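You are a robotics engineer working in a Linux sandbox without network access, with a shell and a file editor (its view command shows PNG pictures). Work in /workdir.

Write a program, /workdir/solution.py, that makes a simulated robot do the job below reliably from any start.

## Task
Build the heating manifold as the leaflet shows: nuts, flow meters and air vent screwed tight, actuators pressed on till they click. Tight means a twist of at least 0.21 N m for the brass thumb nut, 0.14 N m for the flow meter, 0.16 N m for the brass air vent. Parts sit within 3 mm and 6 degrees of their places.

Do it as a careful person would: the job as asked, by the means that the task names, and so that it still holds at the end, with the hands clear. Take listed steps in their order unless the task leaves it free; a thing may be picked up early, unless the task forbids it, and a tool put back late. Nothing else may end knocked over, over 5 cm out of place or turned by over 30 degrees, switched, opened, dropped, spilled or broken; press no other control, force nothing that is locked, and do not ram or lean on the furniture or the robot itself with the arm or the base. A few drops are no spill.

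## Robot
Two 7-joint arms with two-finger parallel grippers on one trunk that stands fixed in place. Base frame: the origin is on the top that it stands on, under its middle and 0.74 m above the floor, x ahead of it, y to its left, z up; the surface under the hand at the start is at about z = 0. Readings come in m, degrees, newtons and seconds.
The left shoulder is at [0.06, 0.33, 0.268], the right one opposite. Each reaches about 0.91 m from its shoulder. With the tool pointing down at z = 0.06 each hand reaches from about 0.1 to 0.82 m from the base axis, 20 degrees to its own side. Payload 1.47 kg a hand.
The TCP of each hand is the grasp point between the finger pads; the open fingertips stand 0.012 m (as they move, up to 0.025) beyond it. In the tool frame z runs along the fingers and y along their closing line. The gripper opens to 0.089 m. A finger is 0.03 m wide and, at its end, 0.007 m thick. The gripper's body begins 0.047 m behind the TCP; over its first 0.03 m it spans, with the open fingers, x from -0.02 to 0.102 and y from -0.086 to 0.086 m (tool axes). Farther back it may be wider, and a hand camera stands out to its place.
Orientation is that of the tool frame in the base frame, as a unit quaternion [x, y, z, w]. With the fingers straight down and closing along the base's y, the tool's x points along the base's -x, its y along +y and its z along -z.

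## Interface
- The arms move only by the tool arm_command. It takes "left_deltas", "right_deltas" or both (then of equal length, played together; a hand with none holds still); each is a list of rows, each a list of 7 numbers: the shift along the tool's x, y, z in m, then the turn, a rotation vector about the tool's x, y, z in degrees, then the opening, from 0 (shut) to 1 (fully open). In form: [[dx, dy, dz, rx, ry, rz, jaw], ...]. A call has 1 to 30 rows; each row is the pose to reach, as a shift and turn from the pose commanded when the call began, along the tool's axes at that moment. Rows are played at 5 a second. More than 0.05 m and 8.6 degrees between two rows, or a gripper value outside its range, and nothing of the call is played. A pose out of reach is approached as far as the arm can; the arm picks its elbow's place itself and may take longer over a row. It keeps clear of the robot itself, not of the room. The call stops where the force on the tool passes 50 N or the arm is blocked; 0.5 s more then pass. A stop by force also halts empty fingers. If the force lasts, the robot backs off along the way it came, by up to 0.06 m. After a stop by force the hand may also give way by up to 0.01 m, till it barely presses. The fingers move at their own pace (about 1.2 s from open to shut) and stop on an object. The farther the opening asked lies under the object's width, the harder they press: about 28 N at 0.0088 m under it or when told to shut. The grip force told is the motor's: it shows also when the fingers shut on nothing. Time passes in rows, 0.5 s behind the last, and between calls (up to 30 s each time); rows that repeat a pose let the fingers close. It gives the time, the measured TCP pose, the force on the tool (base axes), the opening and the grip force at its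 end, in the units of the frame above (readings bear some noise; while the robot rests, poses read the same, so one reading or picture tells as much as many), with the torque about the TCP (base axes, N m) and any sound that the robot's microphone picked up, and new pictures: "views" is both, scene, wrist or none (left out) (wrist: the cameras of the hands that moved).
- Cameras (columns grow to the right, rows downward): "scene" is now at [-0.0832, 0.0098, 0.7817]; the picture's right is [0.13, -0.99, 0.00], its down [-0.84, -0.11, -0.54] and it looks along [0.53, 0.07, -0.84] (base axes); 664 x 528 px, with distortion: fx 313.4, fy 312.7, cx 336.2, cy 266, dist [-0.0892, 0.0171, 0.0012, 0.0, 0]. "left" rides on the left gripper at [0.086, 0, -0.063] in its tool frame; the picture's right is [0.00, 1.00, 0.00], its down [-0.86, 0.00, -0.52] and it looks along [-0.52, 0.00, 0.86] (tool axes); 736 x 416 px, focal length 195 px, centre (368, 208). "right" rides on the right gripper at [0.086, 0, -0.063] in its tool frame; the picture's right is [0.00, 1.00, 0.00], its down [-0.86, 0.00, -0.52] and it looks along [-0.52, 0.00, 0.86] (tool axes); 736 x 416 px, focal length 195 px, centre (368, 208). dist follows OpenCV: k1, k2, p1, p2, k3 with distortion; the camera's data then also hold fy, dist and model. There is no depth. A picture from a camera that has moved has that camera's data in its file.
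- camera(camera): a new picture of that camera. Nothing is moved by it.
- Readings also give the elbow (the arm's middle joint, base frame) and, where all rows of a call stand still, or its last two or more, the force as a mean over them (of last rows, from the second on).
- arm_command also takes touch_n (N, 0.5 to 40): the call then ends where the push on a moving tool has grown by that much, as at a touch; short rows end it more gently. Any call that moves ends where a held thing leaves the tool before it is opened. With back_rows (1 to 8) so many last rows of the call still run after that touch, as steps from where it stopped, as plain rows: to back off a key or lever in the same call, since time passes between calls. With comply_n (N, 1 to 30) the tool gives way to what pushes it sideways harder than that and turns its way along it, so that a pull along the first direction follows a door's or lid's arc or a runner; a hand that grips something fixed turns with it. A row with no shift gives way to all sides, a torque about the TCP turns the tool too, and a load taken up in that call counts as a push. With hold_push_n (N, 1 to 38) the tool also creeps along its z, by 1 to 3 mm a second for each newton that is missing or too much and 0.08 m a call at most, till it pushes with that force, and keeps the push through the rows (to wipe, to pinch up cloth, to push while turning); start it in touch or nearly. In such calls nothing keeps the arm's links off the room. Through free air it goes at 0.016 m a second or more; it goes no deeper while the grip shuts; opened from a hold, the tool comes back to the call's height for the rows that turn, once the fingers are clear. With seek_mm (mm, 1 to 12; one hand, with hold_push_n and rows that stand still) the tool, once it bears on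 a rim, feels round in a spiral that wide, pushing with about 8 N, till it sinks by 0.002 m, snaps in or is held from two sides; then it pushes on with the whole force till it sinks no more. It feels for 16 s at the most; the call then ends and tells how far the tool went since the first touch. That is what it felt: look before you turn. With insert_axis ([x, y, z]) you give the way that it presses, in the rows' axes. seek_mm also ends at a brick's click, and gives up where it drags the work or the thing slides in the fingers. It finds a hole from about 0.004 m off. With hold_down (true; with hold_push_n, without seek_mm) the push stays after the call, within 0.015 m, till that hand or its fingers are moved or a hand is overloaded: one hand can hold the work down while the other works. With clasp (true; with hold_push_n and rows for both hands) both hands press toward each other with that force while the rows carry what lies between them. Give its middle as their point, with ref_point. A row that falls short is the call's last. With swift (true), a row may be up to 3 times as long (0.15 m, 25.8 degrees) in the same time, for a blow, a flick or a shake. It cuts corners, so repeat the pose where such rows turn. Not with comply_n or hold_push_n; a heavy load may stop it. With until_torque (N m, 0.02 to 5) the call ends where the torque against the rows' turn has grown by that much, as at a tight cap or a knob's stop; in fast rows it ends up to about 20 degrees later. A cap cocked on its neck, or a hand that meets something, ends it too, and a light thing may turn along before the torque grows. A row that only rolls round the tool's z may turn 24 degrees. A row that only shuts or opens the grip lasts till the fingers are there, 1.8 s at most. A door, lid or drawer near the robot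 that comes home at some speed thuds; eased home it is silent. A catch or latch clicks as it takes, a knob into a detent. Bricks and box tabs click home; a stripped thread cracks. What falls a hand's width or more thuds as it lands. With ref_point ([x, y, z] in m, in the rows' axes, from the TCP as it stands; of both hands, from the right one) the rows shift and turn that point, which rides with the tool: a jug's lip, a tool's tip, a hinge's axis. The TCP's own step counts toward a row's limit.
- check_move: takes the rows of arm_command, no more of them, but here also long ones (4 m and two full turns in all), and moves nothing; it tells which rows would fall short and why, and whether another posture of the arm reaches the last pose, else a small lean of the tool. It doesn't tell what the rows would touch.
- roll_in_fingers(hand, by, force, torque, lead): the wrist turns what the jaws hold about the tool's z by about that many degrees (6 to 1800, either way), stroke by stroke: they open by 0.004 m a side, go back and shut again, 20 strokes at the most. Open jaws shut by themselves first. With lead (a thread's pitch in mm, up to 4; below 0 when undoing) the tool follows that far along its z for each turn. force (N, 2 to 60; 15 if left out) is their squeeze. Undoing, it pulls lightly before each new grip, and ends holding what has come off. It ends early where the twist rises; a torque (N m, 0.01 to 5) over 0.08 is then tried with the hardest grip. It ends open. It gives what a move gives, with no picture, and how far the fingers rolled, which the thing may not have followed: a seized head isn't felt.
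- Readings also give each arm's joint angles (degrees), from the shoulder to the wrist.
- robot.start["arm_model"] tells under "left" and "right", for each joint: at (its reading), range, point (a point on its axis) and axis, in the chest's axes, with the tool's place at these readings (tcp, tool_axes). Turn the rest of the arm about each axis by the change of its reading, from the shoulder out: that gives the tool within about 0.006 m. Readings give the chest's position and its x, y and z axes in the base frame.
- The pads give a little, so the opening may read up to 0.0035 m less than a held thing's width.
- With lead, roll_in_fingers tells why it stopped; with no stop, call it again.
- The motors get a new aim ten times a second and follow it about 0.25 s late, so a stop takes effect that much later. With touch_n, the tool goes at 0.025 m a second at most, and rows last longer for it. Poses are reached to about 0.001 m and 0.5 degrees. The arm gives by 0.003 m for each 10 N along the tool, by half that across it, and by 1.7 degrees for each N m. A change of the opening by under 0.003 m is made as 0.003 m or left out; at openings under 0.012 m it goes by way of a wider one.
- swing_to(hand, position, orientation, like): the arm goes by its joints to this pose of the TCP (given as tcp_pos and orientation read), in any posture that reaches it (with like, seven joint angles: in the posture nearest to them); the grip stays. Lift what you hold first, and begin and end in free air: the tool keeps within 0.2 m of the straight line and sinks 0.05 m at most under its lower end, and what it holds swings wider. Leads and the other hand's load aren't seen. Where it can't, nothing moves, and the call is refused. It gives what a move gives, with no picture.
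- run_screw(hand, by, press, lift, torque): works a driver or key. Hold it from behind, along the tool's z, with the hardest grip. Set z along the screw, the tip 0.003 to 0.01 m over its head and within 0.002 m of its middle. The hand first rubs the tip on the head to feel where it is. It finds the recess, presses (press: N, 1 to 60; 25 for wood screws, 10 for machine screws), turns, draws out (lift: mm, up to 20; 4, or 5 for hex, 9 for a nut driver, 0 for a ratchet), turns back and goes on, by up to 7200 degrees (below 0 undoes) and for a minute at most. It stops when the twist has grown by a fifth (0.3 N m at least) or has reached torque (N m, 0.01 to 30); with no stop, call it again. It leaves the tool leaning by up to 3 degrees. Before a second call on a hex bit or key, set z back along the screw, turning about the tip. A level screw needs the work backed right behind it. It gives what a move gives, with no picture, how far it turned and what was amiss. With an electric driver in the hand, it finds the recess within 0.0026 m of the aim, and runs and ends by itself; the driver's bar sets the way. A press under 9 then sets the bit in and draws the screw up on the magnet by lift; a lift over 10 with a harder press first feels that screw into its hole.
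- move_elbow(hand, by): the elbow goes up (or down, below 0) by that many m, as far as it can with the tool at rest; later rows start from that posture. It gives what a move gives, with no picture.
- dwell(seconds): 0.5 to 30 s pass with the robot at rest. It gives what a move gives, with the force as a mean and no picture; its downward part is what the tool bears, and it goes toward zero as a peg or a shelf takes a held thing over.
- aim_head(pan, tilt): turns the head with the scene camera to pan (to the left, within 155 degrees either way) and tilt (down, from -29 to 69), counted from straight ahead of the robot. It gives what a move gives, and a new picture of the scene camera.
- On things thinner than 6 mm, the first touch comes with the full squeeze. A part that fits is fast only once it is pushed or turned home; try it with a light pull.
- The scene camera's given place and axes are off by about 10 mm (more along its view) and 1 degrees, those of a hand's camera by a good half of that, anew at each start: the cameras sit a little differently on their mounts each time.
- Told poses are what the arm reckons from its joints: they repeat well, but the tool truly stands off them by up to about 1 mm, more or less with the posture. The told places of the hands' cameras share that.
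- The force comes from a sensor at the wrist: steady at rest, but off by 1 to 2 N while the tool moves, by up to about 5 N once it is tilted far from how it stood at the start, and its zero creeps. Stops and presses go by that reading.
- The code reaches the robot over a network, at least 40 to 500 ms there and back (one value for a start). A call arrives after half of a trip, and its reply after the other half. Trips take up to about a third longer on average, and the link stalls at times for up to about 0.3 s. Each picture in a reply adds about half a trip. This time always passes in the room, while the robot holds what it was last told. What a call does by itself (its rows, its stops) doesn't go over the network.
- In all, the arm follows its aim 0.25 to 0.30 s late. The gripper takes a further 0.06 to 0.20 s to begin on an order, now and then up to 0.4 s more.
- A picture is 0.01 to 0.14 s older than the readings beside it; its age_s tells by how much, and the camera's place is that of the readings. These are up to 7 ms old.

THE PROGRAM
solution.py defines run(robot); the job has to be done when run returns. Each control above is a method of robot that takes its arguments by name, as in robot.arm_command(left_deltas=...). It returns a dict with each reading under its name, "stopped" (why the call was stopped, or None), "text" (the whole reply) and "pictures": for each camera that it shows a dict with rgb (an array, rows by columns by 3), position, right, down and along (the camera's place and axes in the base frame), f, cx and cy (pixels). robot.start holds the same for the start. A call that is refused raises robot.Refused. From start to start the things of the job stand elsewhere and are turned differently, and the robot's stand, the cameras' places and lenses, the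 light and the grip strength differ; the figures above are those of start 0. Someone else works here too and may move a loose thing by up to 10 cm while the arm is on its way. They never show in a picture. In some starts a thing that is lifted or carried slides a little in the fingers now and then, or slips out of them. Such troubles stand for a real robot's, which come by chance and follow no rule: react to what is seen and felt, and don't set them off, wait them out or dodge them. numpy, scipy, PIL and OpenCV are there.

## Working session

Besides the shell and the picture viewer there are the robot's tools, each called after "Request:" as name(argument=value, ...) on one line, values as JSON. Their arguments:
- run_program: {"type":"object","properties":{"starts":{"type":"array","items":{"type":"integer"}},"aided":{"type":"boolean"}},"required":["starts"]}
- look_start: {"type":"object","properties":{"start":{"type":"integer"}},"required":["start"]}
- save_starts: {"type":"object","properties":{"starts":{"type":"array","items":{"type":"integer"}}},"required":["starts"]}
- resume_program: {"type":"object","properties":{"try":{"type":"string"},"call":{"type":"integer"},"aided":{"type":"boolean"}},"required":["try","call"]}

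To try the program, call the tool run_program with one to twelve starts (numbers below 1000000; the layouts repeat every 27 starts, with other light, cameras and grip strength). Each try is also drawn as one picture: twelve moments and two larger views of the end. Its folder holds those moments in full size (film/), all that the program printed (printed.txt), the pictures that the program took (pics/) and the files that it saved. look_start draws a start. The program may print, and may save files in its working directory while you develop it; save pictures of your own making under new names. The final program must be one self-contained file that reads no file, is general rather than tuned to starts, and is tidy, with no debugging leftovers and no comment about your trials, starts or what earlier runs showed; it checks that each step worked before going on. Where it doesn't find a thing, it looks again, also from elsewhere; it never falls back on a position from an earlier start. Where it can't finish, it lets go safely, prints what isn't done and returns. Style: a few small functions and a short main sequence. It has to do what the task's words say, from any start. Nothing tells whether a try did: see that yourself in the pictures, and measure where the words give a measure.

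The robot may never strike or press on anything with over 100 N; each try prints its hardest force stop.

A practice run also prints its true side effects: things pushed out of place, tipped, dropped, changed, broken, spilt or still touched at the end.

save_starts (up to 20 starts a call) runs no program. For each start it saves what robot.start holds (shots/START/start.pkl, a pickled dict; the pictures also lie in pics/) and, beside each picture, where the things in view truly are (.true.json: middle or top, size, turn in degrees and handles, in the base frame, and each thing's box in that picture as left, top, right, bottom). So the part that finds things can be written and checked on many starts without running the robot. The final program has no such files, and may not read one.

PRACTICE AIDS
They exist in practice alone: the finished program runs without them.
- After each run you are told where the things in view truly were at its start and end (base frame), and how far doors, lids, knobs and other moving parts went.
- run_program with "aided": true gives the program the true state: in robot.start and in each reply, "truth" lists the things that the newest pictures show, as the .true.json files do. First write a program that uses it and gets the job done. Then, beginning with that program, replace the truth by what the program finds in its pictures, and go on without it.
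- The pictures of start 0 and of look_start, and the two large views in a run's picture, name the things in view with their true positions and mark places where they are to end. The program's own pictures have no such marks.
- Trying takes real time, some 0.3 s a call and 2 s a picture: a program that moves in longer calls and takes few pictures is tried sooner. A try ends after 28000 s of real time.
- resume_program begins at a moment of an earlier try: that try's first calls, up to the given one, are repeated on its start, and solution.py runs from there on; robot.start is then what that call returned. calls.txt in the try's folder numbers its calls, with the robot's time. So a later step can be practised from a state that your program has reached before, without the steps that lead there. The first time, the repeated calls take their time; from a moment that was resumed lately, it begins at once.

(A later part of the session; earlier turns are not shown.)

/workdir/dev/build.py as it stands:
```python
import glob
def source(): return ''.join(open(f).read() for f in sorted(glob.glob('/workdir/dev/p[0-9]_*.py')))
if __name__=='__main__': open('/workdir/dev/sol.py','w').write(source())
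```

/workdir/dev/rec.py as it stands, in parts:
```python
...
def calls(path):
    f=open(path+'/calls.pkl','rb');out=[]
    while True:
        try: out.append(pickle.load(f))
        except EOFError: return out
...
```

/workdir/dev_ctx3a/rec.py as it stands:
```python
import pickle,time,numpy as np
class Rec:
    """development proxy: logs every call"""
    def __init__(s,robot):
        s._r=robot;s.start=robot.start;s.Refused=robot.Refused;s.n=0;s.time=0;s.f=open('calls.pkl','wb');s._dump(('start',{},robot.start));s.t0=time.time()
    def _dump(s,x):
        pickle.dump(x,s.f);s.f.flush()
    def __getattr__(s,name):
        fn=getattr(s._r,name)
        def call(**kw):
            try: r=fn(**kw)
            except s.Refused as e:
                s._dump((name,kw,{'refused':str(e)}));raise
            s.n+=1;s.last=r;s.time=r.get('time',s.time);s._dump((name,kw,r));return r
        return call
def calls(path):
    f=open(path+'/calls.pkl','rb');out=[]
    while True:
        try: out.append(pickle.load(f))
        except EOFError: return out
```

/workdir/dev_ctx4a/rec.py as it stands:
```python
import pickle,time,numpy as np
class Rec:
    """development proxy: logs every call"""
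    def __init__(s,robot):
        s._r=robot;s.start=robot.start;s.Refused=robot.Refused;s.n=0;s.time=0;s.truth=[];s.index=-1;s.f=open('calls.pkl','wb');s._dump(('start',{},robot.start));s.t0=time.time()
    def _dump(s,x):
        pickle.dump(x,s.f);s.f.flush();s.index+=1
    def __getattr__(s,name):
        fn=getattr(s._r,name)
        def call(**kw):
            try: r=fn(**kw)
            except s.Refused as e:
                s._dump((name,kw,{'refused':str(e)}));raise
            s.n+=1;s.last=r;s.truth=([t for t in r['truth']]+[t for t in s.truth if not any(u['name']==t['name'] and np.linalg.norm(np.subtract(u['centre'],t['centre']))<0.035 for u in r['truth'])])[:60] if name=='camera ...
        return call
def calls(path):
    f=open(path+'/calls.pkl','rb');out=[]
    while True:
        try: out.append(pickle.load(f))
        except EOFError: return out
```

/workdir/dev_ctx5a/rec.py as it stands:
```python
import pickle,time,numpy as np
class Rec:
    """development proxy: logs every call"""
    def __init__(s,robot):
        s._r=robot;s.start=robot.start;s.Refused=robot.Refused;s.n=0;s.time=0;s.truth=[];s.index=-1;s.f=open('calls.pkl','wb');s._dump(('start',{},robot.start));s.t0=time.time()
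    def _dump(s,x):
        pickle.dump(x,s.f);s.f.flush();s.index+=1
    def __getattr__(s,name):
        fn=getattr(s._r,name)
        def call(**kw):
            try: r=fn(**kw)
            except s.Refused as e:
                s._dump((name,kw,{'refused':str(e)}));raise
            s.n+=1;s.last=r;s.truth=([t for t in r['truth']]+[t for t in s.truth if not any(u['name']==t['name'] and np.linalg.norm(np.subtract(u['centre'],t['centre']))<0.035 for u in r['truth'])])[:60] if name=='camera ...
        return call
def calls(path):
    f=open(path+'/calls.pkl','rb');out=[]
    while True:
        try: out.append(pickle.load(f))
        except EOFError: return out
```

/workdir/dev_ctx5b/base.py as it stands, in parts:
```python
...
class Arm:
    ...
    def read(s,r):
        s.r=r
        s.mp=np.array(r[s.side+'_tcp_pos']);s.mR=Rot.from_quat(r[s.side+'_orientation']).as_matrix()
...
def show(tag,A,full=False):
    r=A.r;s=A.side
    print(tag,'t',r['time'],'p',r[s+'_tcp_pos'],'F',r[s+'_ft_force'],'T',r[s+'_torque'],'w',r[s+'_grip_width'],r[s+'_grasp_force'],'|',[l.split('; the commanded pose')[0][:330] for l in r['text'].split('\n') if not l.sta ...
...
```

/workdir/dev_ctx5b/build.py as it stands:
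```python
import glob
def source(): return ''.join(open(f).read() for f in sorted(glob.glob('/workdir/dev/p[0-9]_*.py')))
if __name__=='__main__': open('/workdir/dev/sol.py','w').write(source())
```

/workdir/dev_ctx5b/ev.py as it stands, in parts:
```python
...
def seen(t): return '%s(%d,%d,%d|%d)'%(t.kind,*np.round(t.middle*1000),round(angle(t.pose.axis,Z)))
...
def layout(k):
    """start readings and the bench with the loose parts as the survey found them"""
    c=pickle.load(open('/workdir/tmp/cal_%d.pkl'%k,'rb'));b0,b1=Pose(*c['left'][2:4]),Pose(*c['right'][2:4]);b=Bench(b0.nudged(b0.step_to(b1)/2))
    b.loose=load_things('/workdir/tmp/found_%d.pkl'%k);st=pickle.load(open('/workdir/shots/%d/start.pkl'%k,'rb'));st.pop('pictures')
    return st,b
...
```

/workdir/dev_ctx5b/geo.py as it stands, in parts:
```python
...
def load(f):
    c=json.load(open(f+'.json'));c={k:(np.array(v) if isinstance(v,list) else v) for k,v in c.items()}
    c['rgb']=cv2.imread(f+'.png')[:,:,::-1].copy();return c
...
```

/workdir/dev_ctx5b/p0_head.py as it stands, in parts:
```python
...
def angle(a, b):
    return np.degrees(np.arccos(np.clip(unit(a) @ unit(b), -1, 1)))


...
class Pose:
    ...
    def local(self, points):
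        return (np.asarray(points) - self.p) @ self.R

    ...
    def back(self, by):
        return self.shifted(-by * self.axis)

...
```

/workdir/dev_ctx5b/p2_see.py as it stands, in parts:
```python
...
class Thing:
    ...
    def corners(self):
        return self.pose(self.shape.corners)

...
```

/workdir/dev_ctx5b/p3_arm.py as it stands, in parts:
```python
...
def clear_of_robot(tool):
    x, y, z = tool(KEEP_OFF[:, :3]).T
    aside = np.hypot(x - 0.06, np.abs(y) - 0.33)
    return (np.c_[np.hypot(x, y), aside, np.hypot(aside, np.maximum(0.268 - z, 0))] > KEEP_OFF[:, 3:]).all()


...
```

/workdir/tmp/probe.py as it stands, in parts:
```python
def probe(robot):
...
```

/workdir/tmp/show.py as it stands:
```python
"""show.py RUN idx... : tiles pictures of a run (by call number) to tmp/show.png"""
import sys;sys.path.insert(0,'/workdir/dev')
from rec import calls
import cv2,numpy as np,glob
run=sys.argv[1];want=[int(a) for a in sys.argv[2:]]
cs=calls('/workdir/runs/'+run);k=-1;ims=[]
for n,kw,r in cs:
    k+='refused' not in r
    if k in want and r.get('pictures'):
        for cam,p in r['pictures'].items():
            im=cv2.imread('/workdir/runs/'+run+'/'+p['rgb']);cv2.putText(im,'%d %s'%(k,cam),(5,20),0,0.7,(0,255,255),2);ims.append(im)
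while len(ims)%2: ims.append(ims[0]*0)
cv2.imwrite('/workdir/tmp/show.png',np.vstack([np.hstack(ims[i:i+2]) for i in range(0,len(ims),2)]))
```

```bash
cd /workdir && python3 tmp/cl.py 023_start135 455 470 | cut -c1-210; grep -E "^\[4[56][0-9] " runs/023_start135/notes.txt | cut -c1-170; echo; python3 tmp/cl.py 023_start136 694 719 | cut -c1-190;grep -E "^\[(68|69|70|71)[0-9] " runs/023_start136/notes.txt | cut -c1-170
```

```text
455 came camera=right 
456 arm_ right_d=2 [215.0, -280.4, 82.5] tilt24 F [0.3, 0.1, -0.5] w46.4 j [11, -28, 0, 168, 6, 63, 9] 
457 arm_ right_d=15 touch_n=7 [192.1, -279.9, 32.9] tilt24 F [0.4, 0.0, -0.3] w46.4 j [12, -21, 1, 174, 8, 50, 8] 
458 arm_ right_d=1 [192.0, -279.9, 32.8] tilt24 F [0.5, -0.1, -0.2] w30.8 j [12, -21, 1, 174, 8, 50, 8] 
459 arm_ right_d=4 [192.1, -279.7, 42.5] tilt24 F [0.2, 0.0, -0.6] w30.8 j [12, -24, 1, 174, 8, 53, 9] 
460 arm_ right_d=4 [207.9, -280.9, 99.5] tilt24 F [0.3, 0.1, -0.7] w30.8 j [10, -33, 0, 168, 6, 68, 10] 
461 came camera=right 
462 arm_ right_d=30 [241.9, -56.4, 61.7] tilt43 F [0.2, -0.2, -0.1] w30.8 j [20, -13, 27, 168, 109, 34, 38] 
463 arm_ right_d=10 touch_n=4 [242.1, -56.1, 37.3] tilt43 F [0.3, -0.4, -0.3] w30.8 j [19, -5, 28, 165, 115, 34, 27]  stops so far: 1, the hardest at 50 N stopped in row 9 (right hand): the force on the tool pa
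464 arm_ right_d=1 [242.1, -56.0, 37.2] tilt43 F [0.0, -0.4, -0.2] w42.8 j [19, -4, 28, 165, 115, 34, 27]  stops so far: 1, the hardest at 50 N
465 arm_ right_d=4 [241.5, -97.0, 81.0] tilt43 F [0.2, -0.2, -0.4] w42.8 j [24, -25, 15, 175, 93, 38, 47]  stops so far: 1, the hardest at 50 N
466 arm_ right_d=19 [242.6, -97.3, 92.6] tilt43 F [0.0, -0.1, -0.3] w88.8 j [24, -29, 15, 176, 88, 39, 52]  stops so far: 1, the hardest at 50 N
469 arm_ right_d=1 [242.6, -97.2, 92.7] tilt43 F [0.1, -0.2, -0.1] w88.8 j [24, -29, 15, 176, 88, 39, 52]  stops so far: 1, the hardest at 50 N
470 arm_ right_d=3 [242.6, -97.3, 92.7] tilt43 F [0.1, -0.2, -0.1] w88.8 j [24, -29, 15, 176, 88, 39, 52]  stops so far: 1, the hardest at 50 N
[451 1415s] track [0.01,-0.16] 0.173 base [407.7,49.8] [0.76,0.55] [1.21,0.5] [-0.42,0.22]
[451 1415s] inspect collar(453,48,102|0){0.6,1.0,-0.0|0} 0 [0.24,-0.08] 4.17e-13 [0.5,0.6] [0.6]
[451 1415s] === step 11
[455 1421s] take collar(193,-280,10|19){0.2,0.7,0.7|-1} right tilt 24 cost 137 fits 0 spare 16
[461 1431s] hold collar(209,-281,77|19){-0.2,-0.3,0.7|-1} [1.72,0.46] 30.8
[465 1443s] laid down collar(242,-50,16|0)
[466 1445s] TROUBLE the right arm was held up: it fell short

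694 came camera=left 
695 arm_ left_de=4 [364.0, -46.8, 208.3] tilt0 F [-0.8, 0.2, -0.7] w88.7 j [48, 4, 3, 116, 0, 60, 120] 
696 came camera=left 
697 arm_ left_de=2 [364.9, -47.4, 207.3] tilt0 F [-0.6, 0.1, -0.5] w40.0 j [48, 4, 3, 116, 0, 60, 126] 
698 arm_ left_de=16 touch_n=5 [364.4, -47.5, 158.2] tilt0 F [-0.9, 0.1, 0.3] w13.7 j [48, 8, 3, 120, -1, 53, 126]  stopped in row 15 (left hand): touch
699 arm_ left_de=6 hold_pu=18 [365.9, -50.3, 157.7] tilt0 F [-4.8, 2.9, 18.5] w14.4 j [48, 8, 4, 120, 0, 52, 126] 
700 arm_ left_de=6 hold_pu=26 [366.2, -51.4, 157.4] tilt0 F [-5.6, 4.5, 26.4] w14.4 j [48, 8, 4, 120, 0, 52, 126] 
701 arm_ left_de=6 hold_pu=32 [366.6, -51.6, 157.4] tilt1 F [-7.9, 6.9, 31.9] w15.1 j [48, 8, 4, 120, 0, 52, 126] 
702 arm_ left_de=6 hold_pu=38 [366.6, -51.8, 157.3] tilt1 F [-8.4, 9.1, 37.1] w15.1 j [48, 8, 4, 120, 0, 52, 125] 
703 arm_ left_de=2 [366.5, -51.8, 157.4] tilt1 F [-8.0, 7.1, 32.1] w15.1 j [48, 8, 4, 120, 0, 52, 125] 
704 arm_ left_de=23 touch_n=40 [367.2, -52.5, 158.8] tilt1 F [-0.4, -0.7, -0.1] w13.7 j [47, 8, 4, 119, 0, 52, 125]  stops so far: 1, the hardest at 52 N stopped in row 10 (left hand): the f
705 arm_ left_de=6 [366.6, -51.2, 197.3] tilt1 F [-0.6, -0.3, -0.6] w13.7 j [47, 5, 4, 116, 0, 58, 125]  stops so far: 1, the hardest at 52 N
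708 arm_ left_de=1 [366.6, -51.2, 197.1] tilt1 F [-0.5, -0.3, -0.5] w25.6 j [47, 5, 4, 116, 0, 58, 125]  stops so far: 1, the hardest at 52 N
709 arm_ left_de=3 [366.8, -50.9, 237.6] tilt1 F [-0.8, -0.3, -0.8] w25.6 j [47, 3, 4, 112, 0, 64, 125]  stops so far: 1, the hardest at 52 N
710 arm_ left_de=4 [336.9, -143.2, 206.3] tilt0 F [-0.5, 0.1, -0.5] w88.7 j [52, 16, 8, 100, -2, 64, 135]  stops so far: 1, the hardest at 52 N
711 came camera=left 
712 arm_ left_de=4 [365.1, -47.3, 206.7] tilt0 F [-0.6, -0.2, -0.4] w88.7 j [46, 4, 5, 116, 0, 60, 125]  stops so far: 1, the hardest at 52 N
713 came camera=left 
714 arm_ left_de=2 [364.0, -47.5, 206.3] tilt0 F [-0.6, -0.2, -0.7] w13.7 j [46, 4, 5, 116, 0, 60, 125]  stops so far: 1, the hardest at 52 N
715 arm_ left_de=16 touch_n=5 [364.7, -47.6, 158.1] tilt0 F [-0.6, 0.0, 0.6] w13.7 j [46, 8, 5, 120, -1, 53, 126]  stops so far: 1, the hardest at 52 N stopped in row 15 (left hand): touch
716 arm_ left_de=6 hold_pu=18 [365.4, -49.2, 157.6] tilt0 F [-4.4, 3.8, 17.7] w14.4 j [46, 8, 5, 120, -1, 52, 126]  stops so far: 1, the hardest at 52 N
717 arm_ left_de=6 hold_pu=26 [365.9, -50.8, 157.0] tilt1 F [-6.6, 4.8, 26.7] w14.8 j [46, 8, 5, 120, -1, 52, 126]  stops so far: 1, the hardest at 52 N
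718 arm_ left_de=6 hold_pu=32 [366.0, -49.5, 156.7] tilt0 F [-7.8, 9.6, 31.8] w15.1 j [46, 8, 5, 120, -1, 52, 125]  heard: snap stops so far: 1, the hardest at 52 N
719 arm_ left_de=5 [364.1, -47.6, 177.2] tilt0 F [-0.8, -0.1, -0.4] w13.7 j [46, 6, 6, 119, -1, 56, 126]  stops so far: 1, the hardest at 52 N
[684 1998s] hold actuator(272,2,130|44){-1.6,-2.1,2.0|1} [1.61,0.26] 41.9
[686 2002s] hold actuator(366,-46,130|0){-1.2,-3.0,0.8|1} [1.43,0.29] 41.9
[686 2002s] track [-0.62,-0.24] -0.747 base [409.3,1.3] [-0.08,0.0] [0.61,0.32] [0.57,0.16]
[688 2005s] poke [4.7,-1.8] 9.62 [5.2,-2.4] [-0.6,-0.1,-0.2]
[690 2008s] poke [0.0,0.0] 1.12 [0.07,0.84] [-0.3,0.1,0.3]
[696 2014s] track [0.33,-0.27] -0.0959 base [409.8,0.9] [-0.17,0.58] [0.89,0.26] [0.6,0.13]
[696 2014s] inspect actuator(365,-48,107|0){-1.0,-0.0,1.5|0} 0 [0.7,0.28] -2.29e-10 [0.46,0.54] [0.54,0.49,0.42]
[699 2022s] press 18 [365.9,-50.3,157.7] [-4.8,2.9,18.5] 
[700 2024s] press 26 [366.2,-51.4,157.4] [-5.6,4.5,26.4] 
[701 2025s] press 32 [366.6,-51.6,157.4] [-7.9,6.9,31.9] 
[702 2027s] press 38 [366.6,-51.8,157.3] [-8.4,9.1,37.1] 
[704 2031s] ramp [367.2,-52.5,158.8] [-0.4,-0.7,-0.1]  | stops so far: 1, the hardest at 52 N | stopped in row 10 (left hand): the force on the tool passed its limit at
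[705 2033s] TROUBLE the actuator did not click
[709 2038s] === step 15
[713 2042s] track [-0.35,-0.01] 0.0861 base [409.3,1.0] [-0.18,0.57] [0.92,0.31] [0.56,0.14]
[713 2042s] inspect actuator(365,-48,107|0){-1.0,-0.4,1.5|0} 0 [0.34,0.68] -6.27e-09 [0.51,0.5] [0.5,0.49,0.42]
[716 2050s] press 18 [365.4,-49.2,157.6] [-4.4,3.8,17.7]  | stops so far: 1, the hardest at 52 N
[717 2052s] press 26 [365.9,-50.8,157.0] [-6.6,4.8,26.7]  | stops so far: 1, the hardest at 52 N
[718 2054s] press 32 [366.0,-49.5,156.7] [-7.8,9.6,31.8]  | heard: snap | stops so far: 1, the hardest at 52 N
[719 2055s] TROUBLE the left arm was held up: it fell short
```

```bash
cd /workdir && grep -E "^\[(9[0-9]|1[0-3][0-9]|3[2-9][0-9]|40[0-9]|41[0-9]) " runs/023_start150/notes.txt | grep -vE "track|poke|roll|inspect" | cut -c1-150; echo; grep -E "^\[(1[0-8][0-9]) " runs/023_start158/notes.txt | grep -vE "track|poke|roll|inspect"| cut -c1-150
```

```text
[93 218s] === step 2
[97 224s] take strap(242,148,16|0){-1.1,0.7,0.5|0} left tilt 0 cost 0 fits 1 spare 16
[99 229s] short 9.65 width 36.3 20
[99 229s] TROUBLE the fingers did not close on the strap
[103 234s] === step 2
[108 245s] take strap(257,-133,17|0){0.2,0.2,0.5|0} right tilt 0 cost 0 fits 1 spare 16
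[114 256s] hold strap(256,-134,87|0){0.7,0.5,0.1|0} [1.68,0.49] 20
[116 260s] hold strap(408,138,119|0){-0.1,0.2,0.2|0} [1.84,0.53] 20
[124 272s] === step 3
[132 291s] gone strap(242,148,16|0){-1.1,0.7,0.5|0} [-0.11,0.41]
[137 302s] take strap(251,78,17|0){-1.1,0.6,0.4|0} left tilt 0 cost 0 fits 1 spare 16
[324 1115s] take meter(156,-261,11|97){1.5,2.6,0.3|0} right tilt 33 cost 171 fits 0 spare 16
[326 1121s] short 18.4 width 40.7 25
[326 1121s] TROUBLE the fingers did not close on the meter
[330 1127s] === step 8
[336 1144s] take meter(158,-260,11|97){-0.1,2.1,0.4|0} left tilt 33 cost 203 fits 0 spare 16
[338 1150s] short 16.6 width 40.7 25
[338 1150s] TROUBLE the fingers did not close on the meter
[342 1156s] === step 8
[343 1158s] TROUBLE the left arm was held up: it fell short
[347 1164s] === step 8
[352 1177s] take meter(157,-261,11|97){1.3,2.5,0.4|0} right tilt 33 cost 231 fits 0 spare 16
[354 1184s] short 18.3 width 41.1 25
[354 1184s] TROUBLE the fingers did not close on the meter
[386 1253s] found actuator(536,-200,30|90) actuator(281,-345,29|90) actuator(373,-397,24|70){-0.9,0.7,1.5|0} red thermometer(573,-334,24|0){0.3,0.0,0.
[386 1253s] === step 8
[390 1272s] take meter(158,-260,11|97){0.4,2.0,0.4|0} left tilt 33 cost 263 fits 0 spare 16
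[392 1278s] short 16 width 40.7 25
[392 1278s] TROUBLE the fingers did not close on the meter
[396 1283s] === step 8
[397 1287s] TROUBLE the left arm was held up: it fell short
[401 1292s] === step 8
[406 1306s] take meter(157,-261,11|97){1.4,2.7,0.4|0} right tilt 24 cost 273 fits 0 spare 16
[412 1317s] hold meter(168,-249,78|97){1.6,1.9,-0.5|0} [1.23,0.3] 18.5
[416 1327s] laid down meter(244,-51,20|97)

[100 230s] hold strap(227,110,83|4){0.7,-0.2,-0.4|0} [1.89,0.32] 20.4
[102 236s] hold strap(409,139,120|0){-0.8,-0.2,-0.9|5} [1.91,0.44] 20.4
[110 246s] === step 3
[115 262s] take meter(247,-406,12|108){0.9,-1.5,2.0|-4} right tilt 14 cost 208 fits 0 spare 9
[121 274s] hold meter(255,-399,80|108){1.8,-1.3,1.6|-4} [1.5,0.22] 25.6
[125 283s] laid down meter(243,-74,20|97)
[129 290s] take strap(194,-333,10|6){-0.3,-0.2,-0.1|-1} right tilt 27 cost 175 fits 0 spare 16
[135 300s] hold strap(196,-352,76|6){-1.1,-0.3,-0.4|-1} [1.8,0.44] 20
[139 310s] laid down strap(243,51,17|0)
[144 323s] take strap(243,51,17|0){0.1,0.4,0.4|0} left tilt 0 cost 0 fits 1 spare 16
[146 328s] short 9.96 width 36.4 20
[146 328s] TROUBLE the fingers did not close on the strap
[150 334s] === step 3
[155 344s] gone strap(243,51,17|0){0.1,0.4,0.4|0} [-1.19,-0.01]
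[159 348s] take strap(270,118,17|0){-0.5,-1.4,0.4|0} left tilt 0 cost 3 fits 1 spare 16
[165 358s] hold strap(269,120,86|0){-0.4,-1.9,0.9|0} [1.72,0.58] 20
[168 368s] hold strap(407,-35,119|0){1.2,-0.9,0.5|0} [1.91,0.47] 20
[176 379s] === step 4
[181 393s] take nut(337,-153,16|0){-0.6,-0.8,-0.1|0} right tilt 0 cost 0 fits 1 spare 16
[187 402s] hold nut(337,-153,87|0){-0.9,-1.1,-0.2|1} [1.62,0.57] 27.2
[189 405s] hold nut(409,139,124|0){-0.8,-0.4,-0.4|1} [1.64,0.48] 27.2
```

```bash
cd /workdir && python3 tmp/cl.py 023_start150 324 346 | cut -c1-190; python3 tmp/show.py 023_start150 322 324 334 336
```

```text
324 came camera=right 
325 arm_ right_d=5 [160.7, -256.0, 78.0] tilt33 F [0.1, -0.1, 0.0] w40.7 j [22, -25, 20, 168, 5, 69, -10] 
326 arm_ right_d=15 touch_n=7 [147.2, -270.5, 47.8] tilt33 F [0.4, -0.1, 0.1] w40.7 j [22, -22, 21, 173, 5, 62, -10] 
329 arm_ right_d=1 [147.2, -270.4, 47.8] tilt33 F [0.4, -0.1, 0.0] w52.8 j [22, -22, 21, 173, 5, 62, -10] 
330 arm_ right_d=3 [162.3, -254.8, 81.3] tilt33 F [0.3, -0.3, -0.1] w52.8 j [23, -25, 20, 167, 5, 70, -10] 
331 arm_ right_d=20 [159.5, -549.3, 300.5] tilt0 F [0.2, -0.4, -0.2] w52.8 j [-26, -55, -25, 143, -20, 90, -40] 
332 arm_ left_de=30 [226.1, -307.4, 121.4] tilt33 F [-1.5, 0.3, -0.4] w88.9 j [-70, -56, 115, 89, 86, 78, 72] 
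333 came camera=left 
334 swin hand=left positio=[0.19, -0.22, 0.15] like=[67.78, 16.75, -0.12, 114.31, 45.55, 44.63, 80.99] orienta=[0.88, 0.37, -0.26, 0.11] [194.6, -221.9, 153.2] tilt33 F [-1.2, -0.1, 0.1] w88
335 arm_ left_de=4 [194.5, -222.0, 94.7] tilt33 F [-1.6, 0.6, -0.4] w88.9 j [65, 23, 4, 115, 50, 38, 75] 
336 came camera=left 
337 arm_ left_de=5 [162.6, -255.1, 78.3] tilt33 F [-1.4, 0.1, -0.5] w40.7 j [68, 28, 6, 111, 50, 35, 78] 
338 arm_ left_de=15 touch_n=7 [148.1, -270.7, 46.2] tilt33 F [-1.6, -0.4, -0.5] w40.7 j [69, 34, 8, 108, 52, 31, 77] 
341 arm_ left_de=1 [148.2, -270.6, 46.1] tilt33 F [-1.3, -0.6, -0.5] w52.8 j [69, 34, 8, 108, 52, 31, 77] 
342 arm_ left_de=3 [163.2, -254.8, 78.7] tilt33 F [-1.4, 0.3, -0.7] w52.8 j [68, 28, 7, 111, 50, 34, 78] 
343 arm_ left_de=30 [163.6, -254.7, 152.3] tilt33 F [-1.1, 0.0, -0.6] w52.8 j [68, 20, 5, 110, 43, 42, 86] 
346 arm_ left_de=1 [163.3, -255.2, 152.6] tilt33 F [-1.3, -0.1, -0.7] w64.9 j [68, 20, 5, 110, 44, 42, 86] 
```

View /workdir/tmp/show.png

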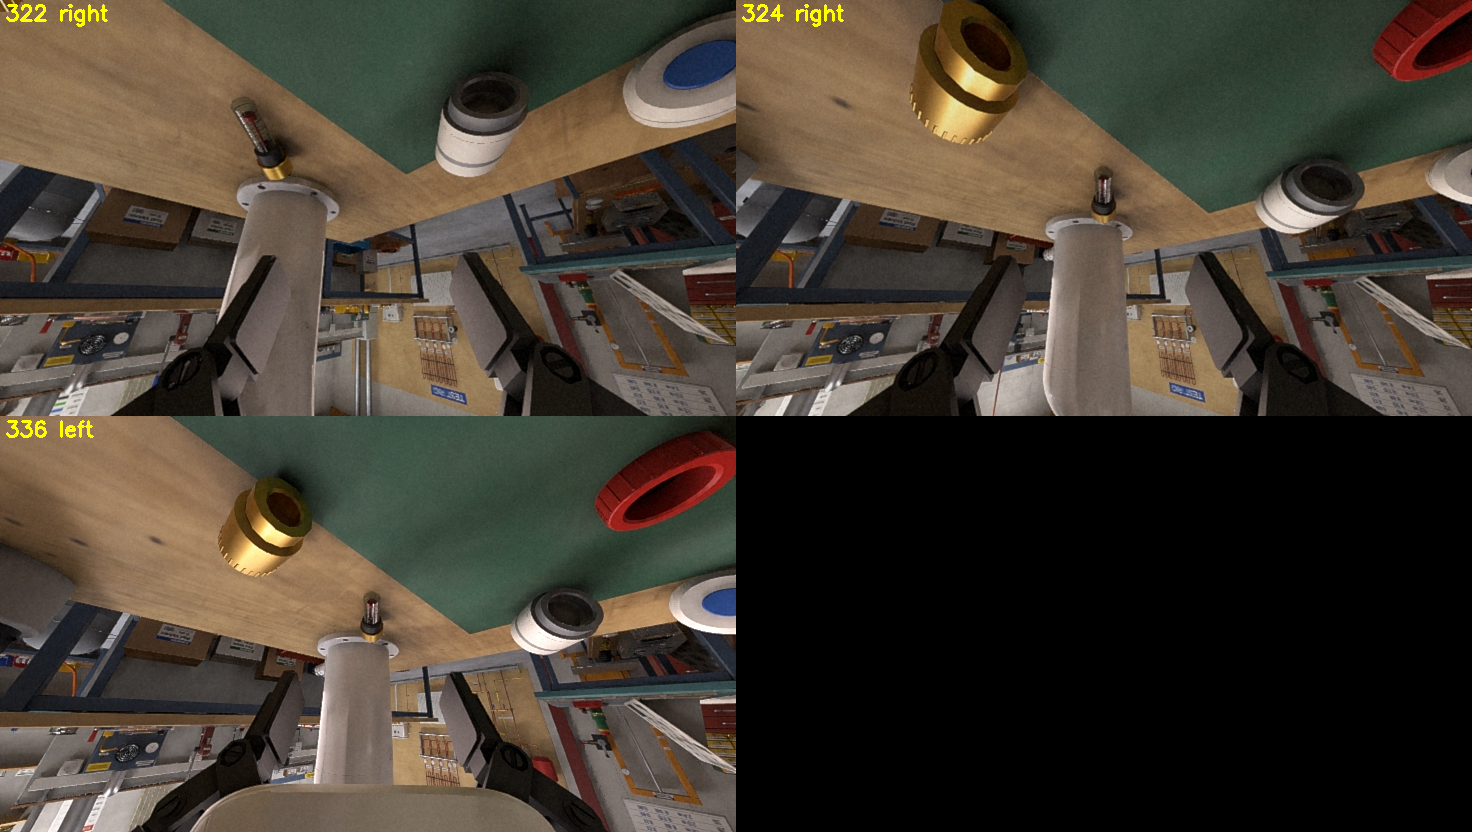

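```bash
cd /workdir && ls runs/022_start4; ls tmp | tr '\n' ' '; python3 - <<'E'
import pickle,collections,re
d=pickle.load(open('runs/022_start4/probe.pkl','rb'))
print(type(d),len(d),[type(x) for x in d[0]])
c=collections.Counter()
ex={}
for x in d:
    r=x[-1];t=r if isinstance(r,str) else r['text']
    k=re.sub(r'-?\d+\.?\d*','#',t);c[k]+=1;ex[k]=t
for k,n in c.most_common(8): print(n,ex[k][:500])
print(d[0][-1] if not isinstance(d[0][-1],str) else '')
E
cat tmp/probe.py | head -40
```

```text
calls.pkl
calls.txt
film.png
notes.txt
printed.txt
probe.pkl
records.pkl
solution.py
src.py
a.png bench.py cal.pkl cal1.py cal2.py cal3.py cal4.py cal5.py cal_0.pkl cal_1.pkl cal_10.pkl cal_11.pkl cal_12.pkl cal_13.pkl cal_14.pkl cal_15.pkl cal_16.pkl cal_17.pkl cal_18.pkl cal_19.pkl cal_2.pkl cal_20.pkl cal_21.pkl cal_22.pkl cal_23.pkl cal_24.pkl cal_25.pkl cal_26.pkl cal_3.pkl cal_4.pkl cal_5.pkl cal_6.pkl cal_7.pkl cal_8.pkl cal_9.pkl cl.py close.pkl close.py close2.pkl col.py cover.py dry.py edit.py ev1.py ex1.py ex2.py f_009_start3.txt f_009_start6.txt find1.py find2.py found_0.pkl found_009_start15.pkl found_009_start3.pkl found_009_start5.pkl found_009_start6.pkl found_1.pkl found_10.pkl found_11.pkl found_12.pkl found_13.pkl found_14.pkl found_15.pkl found_16.pkl found_17.pkl found_18.pkl found_19.pkl found_2.pkl found_20.pkl found_21.pkl found_22.pkl found_23.pkl found_24.pkl found_25.pkl found_26.pkl found_3.pkl found_4.pkl found_5.pkl found_6.pkl found_7.pkl found_8.pkl found_9.pkl gather.py keep.pkl keep.py keep2.py m13.png m23.png mk.py moved.py o1.txt plan1.py plan2.py plan3.py pp.py probe.py reach.py shapefit.py show.png show.py v1.py v2.py <class 'list'> 1100 [<class 'str'>, <class 'int'>, <class 'numpy.ndarray'>, <class 'numpy.ndarray'>, <class 'numpy.ndarray'>,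 <class 'dict'>]
391 every row is in reach
57 left hand would fall short: row 1, 2 (row 1: the arm is stretched; short by 0.235 m and 26.0 degrees; no clear posture reaches the last pose from here)
54 right hand would fall short: row 1, 2 (row 1: joint 2, 7 at its end (1 is at the shoulder); short by 0.039 m and 28.0 degrees; another posture of the arm reaches the last pose)
53 left hand would fall short: row 1, 2 (row 1: joint 2, 7 at its end (1 is at the shoulder); short by 0.104 m and 63.0 degrees; another posture of the arm reaches the last pose)
47 right hand would fall short: row 1, 2 (row 1: the arm would meet the other arm; short by 0.216 m and 30.0 degrees; no clear posture reaches the last pose from here)
46 right hand would fall short: row 1, 2 (row 1: the arm is stretched; short by 0.116 m and 36.0 degrees; no clear posture reaches the last pose from here)
36 left hand would fall short: row 1, 2 (row 1: the arm would meet the other arm; short by 0.094 m and 30.0 degrees; no clear posture reaches the last pose from here)
30 left hand would fall short: row 1, 2 (row 1: the arm would meet the robot's body; short by 0.012 m and 2.0 degrees; no clear posture reaches the last pose from here)
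{'stopped': None, 'text': "left hand would fall short: row 1, 2 (row 1: the arm would meet the robot's body; short by 0.012 m and 1.0 degrees; no clear posture reaches the last pose from here; it does with the tool turned by [-5.0, 14.0, 0.0] degrees about the base axes)", 'left hand would fall short': "row 1, 2 (row 1: the arm would meet the robot's body; short by 0.012 m and 1.0 degrees; no clear posture reaches the last pose from here; it does with the tool turned by [-5.0, 14.0, 0.0] degrees about the base axes)"}

def probe(robot):
    import pickle
    cell = Cell(robot); restore(cell, [])
    rng = np.random.default_rng(int(abs(robot.start["pictures"]["scene"]["position"][0]) * 1e6) % 99991)
    out = []
    for arm in cell.arms:
        cell.use(arm)
        for own in (1, -1, 0):
            stage = Pose([0.36, 0.12 * arm.sign * own, 0.16], pointing_down(0))
            arm.travel(stage, 0.25)
            centre = np.array([0.06, 0.33 * arm.sign * own, 0]) * abs(own)
            for k in range(230 if own else 90):
                phi = rng.uniform(-110, 110)
                p = centre + spin(Z, phi) @ X * (rng.uniform(0.09, 0.24) if own else rng.uniform(0.07, 0.18)) + Z * 0.03
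                tilt, way = rng.uniform(0, 48), phi + rng.normal() * 50
                R = spin(spin(Z, way) @ Y, tilt) @ pointing_down(rng.uniform(-180, 180))
                goal = Pose(p, R)
                rows = [[*s[:3].tolist(), *np.degrees(s[3:]).tolist(), 0.55] for s in (arm.aim.step_to(q) for q in (goal.back(0.06), goal))]
                try:
                    r = robot.check_move(**{arm.side + "_deltas": rows})
                except robot.Refused as e:
                    r = {"text": "refused " + str(e)}
                out.append((arm.side, own, p, R, arm.joints, {k: v for k, v in r.items() if k != "pictures"}))
            pickle.dump(out, open("probe.pkl", "wb"))
```

```bash
cd /workdir && export OMP_NUM_THREADS=1 OPENBLAS_NUM_THREADS=1 && python3 - <<'E'
import pickle,collections,re
exec(open('dev/ev.py').read())
d=pickle.load(open('runs/022_start4/probe.pkl','rb'))+pickle.load(open('runs/022_start21/probe.pkl','rb'))
for own in (1,-1,0):
    ok=[];bad=[]
    for side,o,p,R,j,r in d:
        if o!=own: continue
        tool=Pose(p,R);s=1 if side=='left' else -1
        c=np.array([0.06,0.33*s*own])*abs(own)
        dist=[np.linalg.norm(tool([0,0,z])[:2]-c)*1000 for z in (0,0.015)]
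        if 'every row' in r['text']: ok.append(dist+[clear_of_robot(tool)])
        elif clear_of_robot(tool) and clear_of_robot(tool.back(.06)) and 'meet' in r['text']: bad.append((round(dist[0]),round(angle(R[:,2],-Z)),r['text'][26:110]))
    ok=np.array(ok);print(own,len(ok),'smallest ok tcp dist',np.sort(ok[:,0])[:6].round(),'tip',np.sort(ok[:,1])[:6].round(),'ok but model says no',(ok[:,2]==0).sum())
    for b in sorted(bad)[:6]: print('   ',b)
E
```

```text
1 374 smallest ok tcp dist [ 94.  98.  99.  99. 104. 109.] tip [ 91.  92.  93.  93.  98. 101.] ok but model says no 47
    (103, 44, "t: row 1, 2 (row 1: the arm would meet the robot's body; short by 0.244 m and 46.0 d")
    (122, 36, "t: row 1, 2 (row 1: the arm would meet the robot's body; short by 0.23 m and 46.0 de")
    (139, 23, ": row 1, 2 (row 1: the arm would meet the robot's body; short by 0.322 m and 51.0 de")
    (147, 30, ": row 1, 2 (row 1: the arm would meet the robot's body; short by 0.332 m and 52.0 de")
    (150, 18, ": row 1, 2 (row 1: the arm would meet the robot's body; short by 0.308 m and 34.0 de")
    (156, 27, ": row 1, 2 (row 1: the arm would meet the robot's body; short by 0.188 m and 57.0 de")
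-1 239 smallest ok tcp dist [ 95. 106. 112. 120. 120. 120.] tip [ 86.  97. 104. 112. 112. 113.] ok but model says no 22
    (96, 45, "t: row 1 (row 1: the arm would meet the robot's body; short by 0.021 m and 6.0 degre")
    (101, 30, 't: row 1, 2 (row 1: the arm would meet the other arm; short by 0.299 m and 53.0 degr')
    (115, 41, ": row 2 (row 2: the arm would meet the robot's body; short by 0.01 m and 0.0 degrees")
    (120, 38, 't: row 1, 2 (row 1: the arm would meet the other arm; short by 0.26 m and 35.0 degre')
    (121, 38, 't: row 1, 2 (row 1: the arm would meet the other arm; short by 0.279 m and 30.0 degr')
    (126, 36, ': row 1, 2 (row 1: the arm would meet the other arm; short by 0.255 m and 65.0 degre')
0 108 smallest ok tcp dist [72. 76. 77. 83. 89. 94.] tip [64. 71. 72. 73. 87. 87.] ok but model says no 16
    (94, 41, ": row 2 (row 2: the arm would meet the robot's body; short by 0.01 m and 0.0 degrees")
    (118, 41, "t: row 2 (row 2: the arm would meet the robot's body; short by 0.046 m and 0.0 degre")
    (120, 39, 't: row 1, 2 (row 1: the arm would meet the other arm; short by 0.059 m and 10.0 degr')
    (122, 10, ': row 1, 2 (row 1: the arm would meet the other arm; short by 0.018 m and 7.0 degree')
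    (128, 48, ": row 2 (row 2: the arm would meet the robot's body; short by 0.049 m and 0.0 degree")
    (135, 39, "t: row 1 (row 1: the arm would meet the robot's body; short by 0.004 m and 2.0 degre")
```

```bash
cd /workdir && python3 tmp/cl.py 023_start147 276 290 | cut -c1-200; echo; python3 tmp/cl.py 023_start140 345 354 | cut -c1-200; python3 - <<'E'
import sys;sys.path.insert(0,'dev')
from rec import calls
import glob,numpy as np
n_sw=0;j3=[]
for f in sorted(glob.glob('runs/023_*')):
    cs=calls(f);n_sw+=sum(n=='swing_to' for n,_,_ in cs)
    j3+=[r[s+'_joint angles'] for n,kw,r in cs if n=='arm_command' for s in('left','right') if s+'_deltas' in kw and 'time' in r]
j=np.array(j3);print(n_sw,len(j));print(np.percentile(np.abs(j),[50,90,99,100],axis=0).round())
print(cs[0][2]['arm_model']['left']['range'])
E
```

```text
276 came camera=right 
277 came camera=left 
279 arm_ left_de=2 [331.0, 59.2, 164.6] tilt61 F [1.7, -1.4, -0.5] w34.8 j [-55, -49, 69, 160, 104, 99, 136] 
280 arm_ left_de=11 touch_n=7 [331.1, 24.9, 145.4] tilt61 F [1.7, -1.4, -0.7] w34.8 j [-54, -48, 77, 159, 111, 94, 137] 
281 arm_ left_de=1 [331.0, 24.8, 145.8] tilt61 F [1.1, -1.9, 2.0] w20.1 j [-54, -48, 77, 159, 111, 94, 136] 
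282 arm_ right_d=1 [330.1, -24.8, 139.8] tilt61 F [0.0, 0.6, -0.3] w42.0 j [21, -8, 7, 157, 97, 52, -143] 
283 arm_ right_d=5 [329.5, -95.2, 177.9] tilt61 F [0.5, 0.5, -0.4] w42.0 j [13, -21, -1, 162, 79, 60, -134] 
284 arm_ right_d=26 [159.7, -549.5, 299.1] tilt0 F [0.0, -0.2, -0.7] w42.0 j [-50, -50, -10, 144, -8, 85, -56] 
285 came camera=left 
286 arm_ left_de=4 [331.6, 23.9, 298.7] tilt61 F [1.9, -1.5, -0.9] w20.1 j [-43, -57, 48, 151, 96, 102, 159] 
286 swin hand=left positio=[0.46, -0.0, 0.3] like=[39.99, 7.13, 0.0, 96.77, 0.0, 76.09, -139.29] orienta=[-0.01, 1.0, 0.0, 0.0] it found no way there; nothing moved
289 arm_ left_de=6 [331.5, 24.2, 353.2] tilt61 F [1.7, -1.6, -1.0] w20.1 j [-43, -57, 42, 145, 92, 105, 165] 
290 arm_ left_de=30 [315.7, 36.8, 282.2] tilt33 F [0.1, -0.4, -2.0] w20.1 j [-42, -44, 54, 131, 63, 98, 4] 

345 arm_ right_d=15 touch_n=7 [373.9, -274.4, 46.0] tilt28 F [0.5, 1.0, -0.2] w41.2 j [-17, -10, 27, 165, -84, 13, -91] 
346 arm_ right_d=1 [373.8, -274.4, 46.0] tilt28 F [0.6, 1.1, 0.0] w26.0 j [-17, -10, 27, 165, -84, 13, -91] 
347 arm_ right_d=4 [373.3, -274.3, 55.5] tilt28 F [0.6, 0.9, -0.5] w26.0 j [-15, -13, 26, 167, -76, 12, -99] 
348 arm_ right_d=4 [356.8, -264.9, 110.8] tilt28 F [0.6, 1.0, -0.7] w26.0 j [10, -33, 11, 174, -39, 25, -129] 
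349 came camera=right 
350 arm_ right_d=3 [357.0, -264.7, 227.1] tilt28 F [0.2, 1.0, -0.6] w25.5 j [22, -50, 4, 163, -25, 52, -146] 
351 swin hand=right positio=[0.3, -0.02, 0.23] like=[41.76, -31.19, -0.87, 156.86, 55.72, 37.59, -89.85] orienta=[0.66, 0.66, 0.26, -0.26] [340.3, -201.0, 212.0] tilt17 F [0.4, 0.6, 0.2] w14.3 j [23, 
352 arm_ right_d=18 [269.4, -23.6, 110.1] tilt42 F [-0.8, -0.3, 0.8] w14.3 j [40, -16, 9, 162, 93, 28, -125] 
353 arm_ left_de=29 [269.4, 69.4, 180.4] tilt42 F [0.6, 0.0, 0.1] w34.4 j [-7, -49, 38, 166, 79, 67, 71] 
354 arm_ left_de=2 [269.4, 49.1, 159.2] tilt42 F [0.4, -0.1, -0.1] w34.4 j [-6, -44, 44, 165, 86, 61, 68] 
52 5688
[[ 26.  17.  19. 146.   9.  50.  60.]
 [ 53.  45.  53. 168.  39.  70. 128.]
 [103.  66.  93. 175. 102. 102. 147.]
 [155.  96. 116. 178. 116. 115. 169.]]
[[-175.0, 175.0], [-116.0, 118.0], [-175.0, 175.0], [-3.0, 181.0], [-175.0, 175.0], [-95.0, 178.0], [-175.0, 175.0]]
```

```bash
cd /workdir
python3 tmp/cl.py 023_start138 64 69 | cut -c1-170; python3 - <<'E'
import sys;sys.path.insert(0,'/workdir/dev')
from rec import calls
k=-1;last=None
for n,kw,r in calls('/workdir/runs/023_start138'):
    k+='refused' not in r
    for t in r.get('truth') or []:
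        if t['name']=='red flow bar' and n=='camera' and (t['centre'],t['tilt'],t['yaw'])!=last: last=(t['centre'],t['tilt'],t['yaw']);print(k,last,t['foot_top_z'])
E
python3 tmp/show.py 023_start138 65 71 73 106
```

```text
64 arm_ left_de=20 [403.1, 50.8, 108.7] tilt0 F [0.3, 0.1, -5.9] w31.9 j [32, 5, 7, 132, -1, 43, 130] 
65 came camera=left 
66 arm_ left_de=3 [402.8, 49.6, 101.9] tilt0 F [0.4, 0.5, -5.8] w31.9 j [32, 6, 7, 133, -1, 41, 130] 
67 arm_ left_de=12 touch_n=8 [402.5, 49.6, 79.3] tilt0 F [0.5, 0.3, -4.6] w31.9 j [32, 9, 7, 134, -2, 38, 131]  stopped in row 11 (left hand): touch
68 arm_ left_de=1 [402.7, 49.5, 79.5] tilt0 F [0.4, 0.4, -0.4] w41.6 j [32, 9, 7, 134, -2, 38, 131] 
69 arm_ left_de=3 [402.5, 49.6, 140.0] tilt0 F [0.7, 0.4, -0.6] w41.6 j [32, 2, 8, 130, -1, 48, 130] 
6 ([0.421, 0.463, 0.047], 0, -40.0) [0.009, 0.084]
63 ([0.421, 0.463, 0.116], 0, -40.0) [0.079, 0.154]
65 ([0.404, 0.05, 0.093], 0, -90.0) [0.056, 0.131]
71 ([0.403, 0.049, 0.064], 2, -90.0) [0.021, 0.107]
83 ([0.408, 0.026, 0.079], 13, -94.0) [0.006, 0.151]
87 ([0.405, 0.031, 0.068], 6, -91.0) [0.016, 0.12]
143 ([0.404, 0.031, 0.068], 7, -91.0) [0.017, 0.119]
195 ([0.404, 0.033, 0.061], 0, -90.0) [0.023, 0.098]
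291 ([0.404, 0.033, 0.06], 0, -90.0) [0.023, 0.098]
```

View /workdir/tmp/show.png

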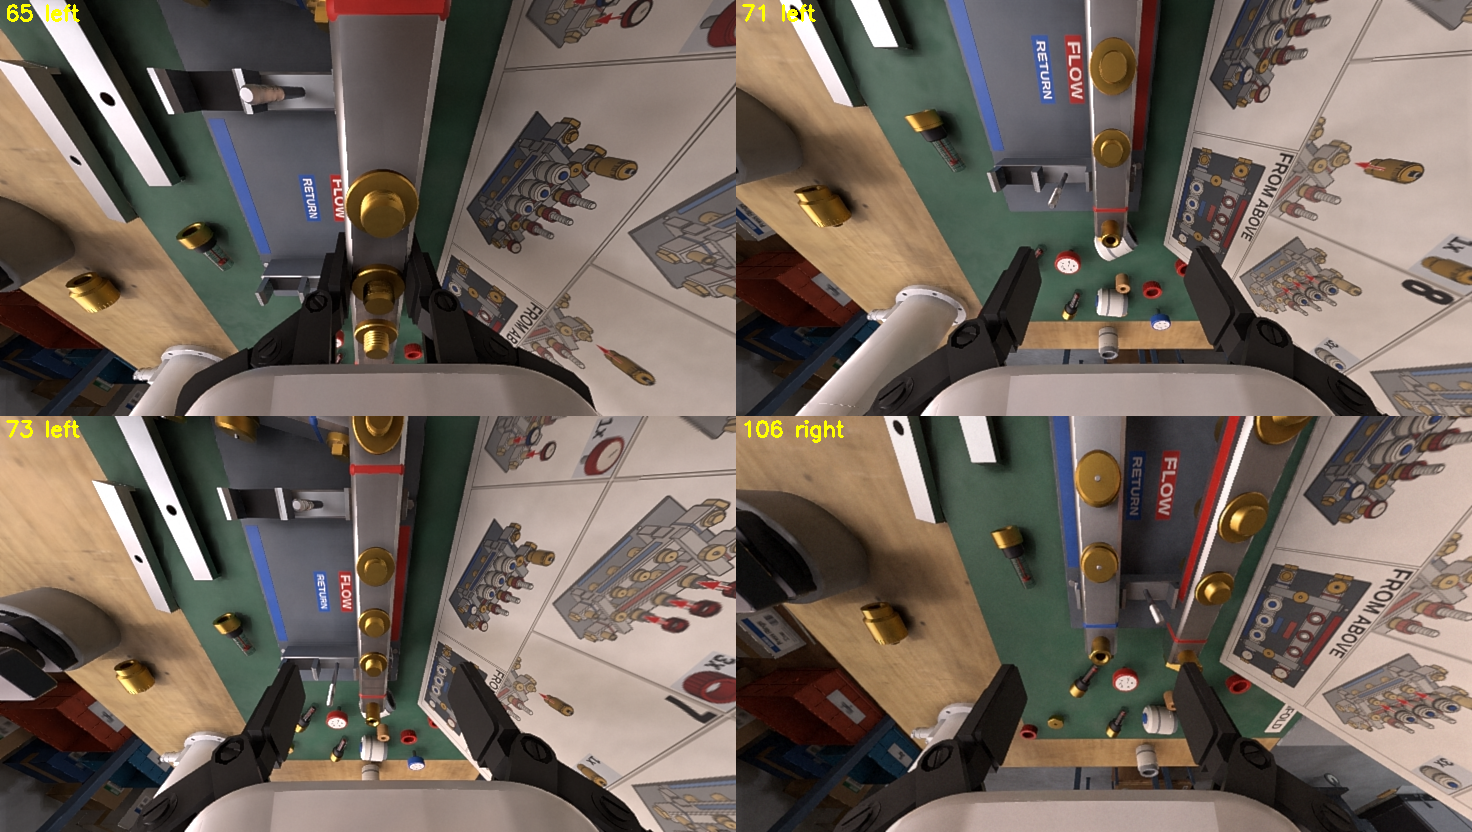

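```bash
cd /workdir && export OMP_NUM_THREADS=1 OPENBLAS_NUM_THREADS=1 && python3 - <<'E'
exec(open('dev/ev.py').read())
for k in range(27):
    st,b=layout(k);out=[]
    for t in b.loose:
        q=np.abs(b.base.pose.local(t.corners))*1000
        gap=np.hypot(np.maximum(np.abs(q[:,0]-45)-16,0),np.maximum(q[:,1]-155,0)).min()
        if gap<25: out.append('%s gap %.0f top %.0f'%(seen(t),gap,t.corners[:,2].max()*1000))
    if out: print(k,out)
E
grep -B4 -A6 "no room" runs/023_start135/notes.txt | cut -c1-150;  grep -B4 "no room" runs/023_start153/notes.txt | cut -c1-150 | head -30; ls runs/023_start135/state_15*
```

```text
0 ['meter(367,-143,19|97) gap 20 top 36']
1 ['strap(265,-184,13|3) gap 24 top 25']
3 ['blue bar(259,223,30|86) gap 0 top 50', 'actuator(412,-138,30|90) gap 6 top 51']
4 ['collar(430,-193,16|0) gap 24 top 22']
6 ['collar(444,-242,15|0) gap 21 top 22']
7 ['actuator(400,-143,30|90) gap 14 top 51']
8 ['vent(321,-143,24|90) gap 19 top 39']
10 ['collar(327,-133,15|0) gap 19 top 22']
12 ['actuator(424,-193,30|90) gap 18 top 51']
14 ['strap(379,226,16|0) gap 9 top 24']
15 ['collar(374,-142,16|0) gap 21 top 22']
19 ['actuator(354,-186,30|90) gap 5 top 51']
20 ['actuator(303,-95,29|90) gap 17 top 50', 'nut(399,290,16|0) gap 20 top 23']
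21 ['meter(350,-192,19|98) gap 6 top 36']
23 ['vent(496,-145,23|87) gap 23 top 39']
25 ['meter(287,-189,20|97) gap 3 top 36']
[144 324s] inspect strap(408,138,80|0){-0.6,1.4,-0.0|0} 0 [-0.16,0.25] -0.344 [1.03,0.53] [0.53]
[144 324s] === step 3
[149 336s] take strap(199,257,12|4){-0.1,-0.8,-0.2|0} left tilt 11 cost 63 fits 1 spare 16
[155 345s] hold strap(202,250,81|4){0.6,-0.4,0.9|0} [1.69,0.51] 20
[155 345s] TROUBLE there is no room for the left hand
[162 358s] laid down strap(243,175,17|0)
[162 358s] === step 3
[166 362s] take strap(243,176,17|0){-0.1,-0.6,0.5|0} left tilt 0 cost 0 fits 1 spare 16
[172 372s] hold strap(243,176,86|0){-0.2,-1.3,0.6|0} [1.84,0.55] 20
[174 376s] hold strap(407,-38,119|0){0.7,-0.4,0.0|0} [1.91,0.61] 20
[174 376s] track [0.92,1.01] 0.277 base [407.9,50.3] [0.98,0.6] [1.6,0.47] [1.53,0.41]
[143 327s] === step 3
[156 353s] gone strap(168,368,15|4){0.3,0.4,2.2|-4} [0.22,0.76]
[160 361s] take strap(168,370,17|0){0.5,-2.2,0.4|0} left tilt 28 cost 94 fits 1 spare 16
[166 372s] hold strap(168,389,82|0){1.0,-2.8,0.5|0} [0.77,0.4] 20.1
[166 372s] TROUBLE there is no room for the left hand
runs/023_start135/state_155.pkl
```

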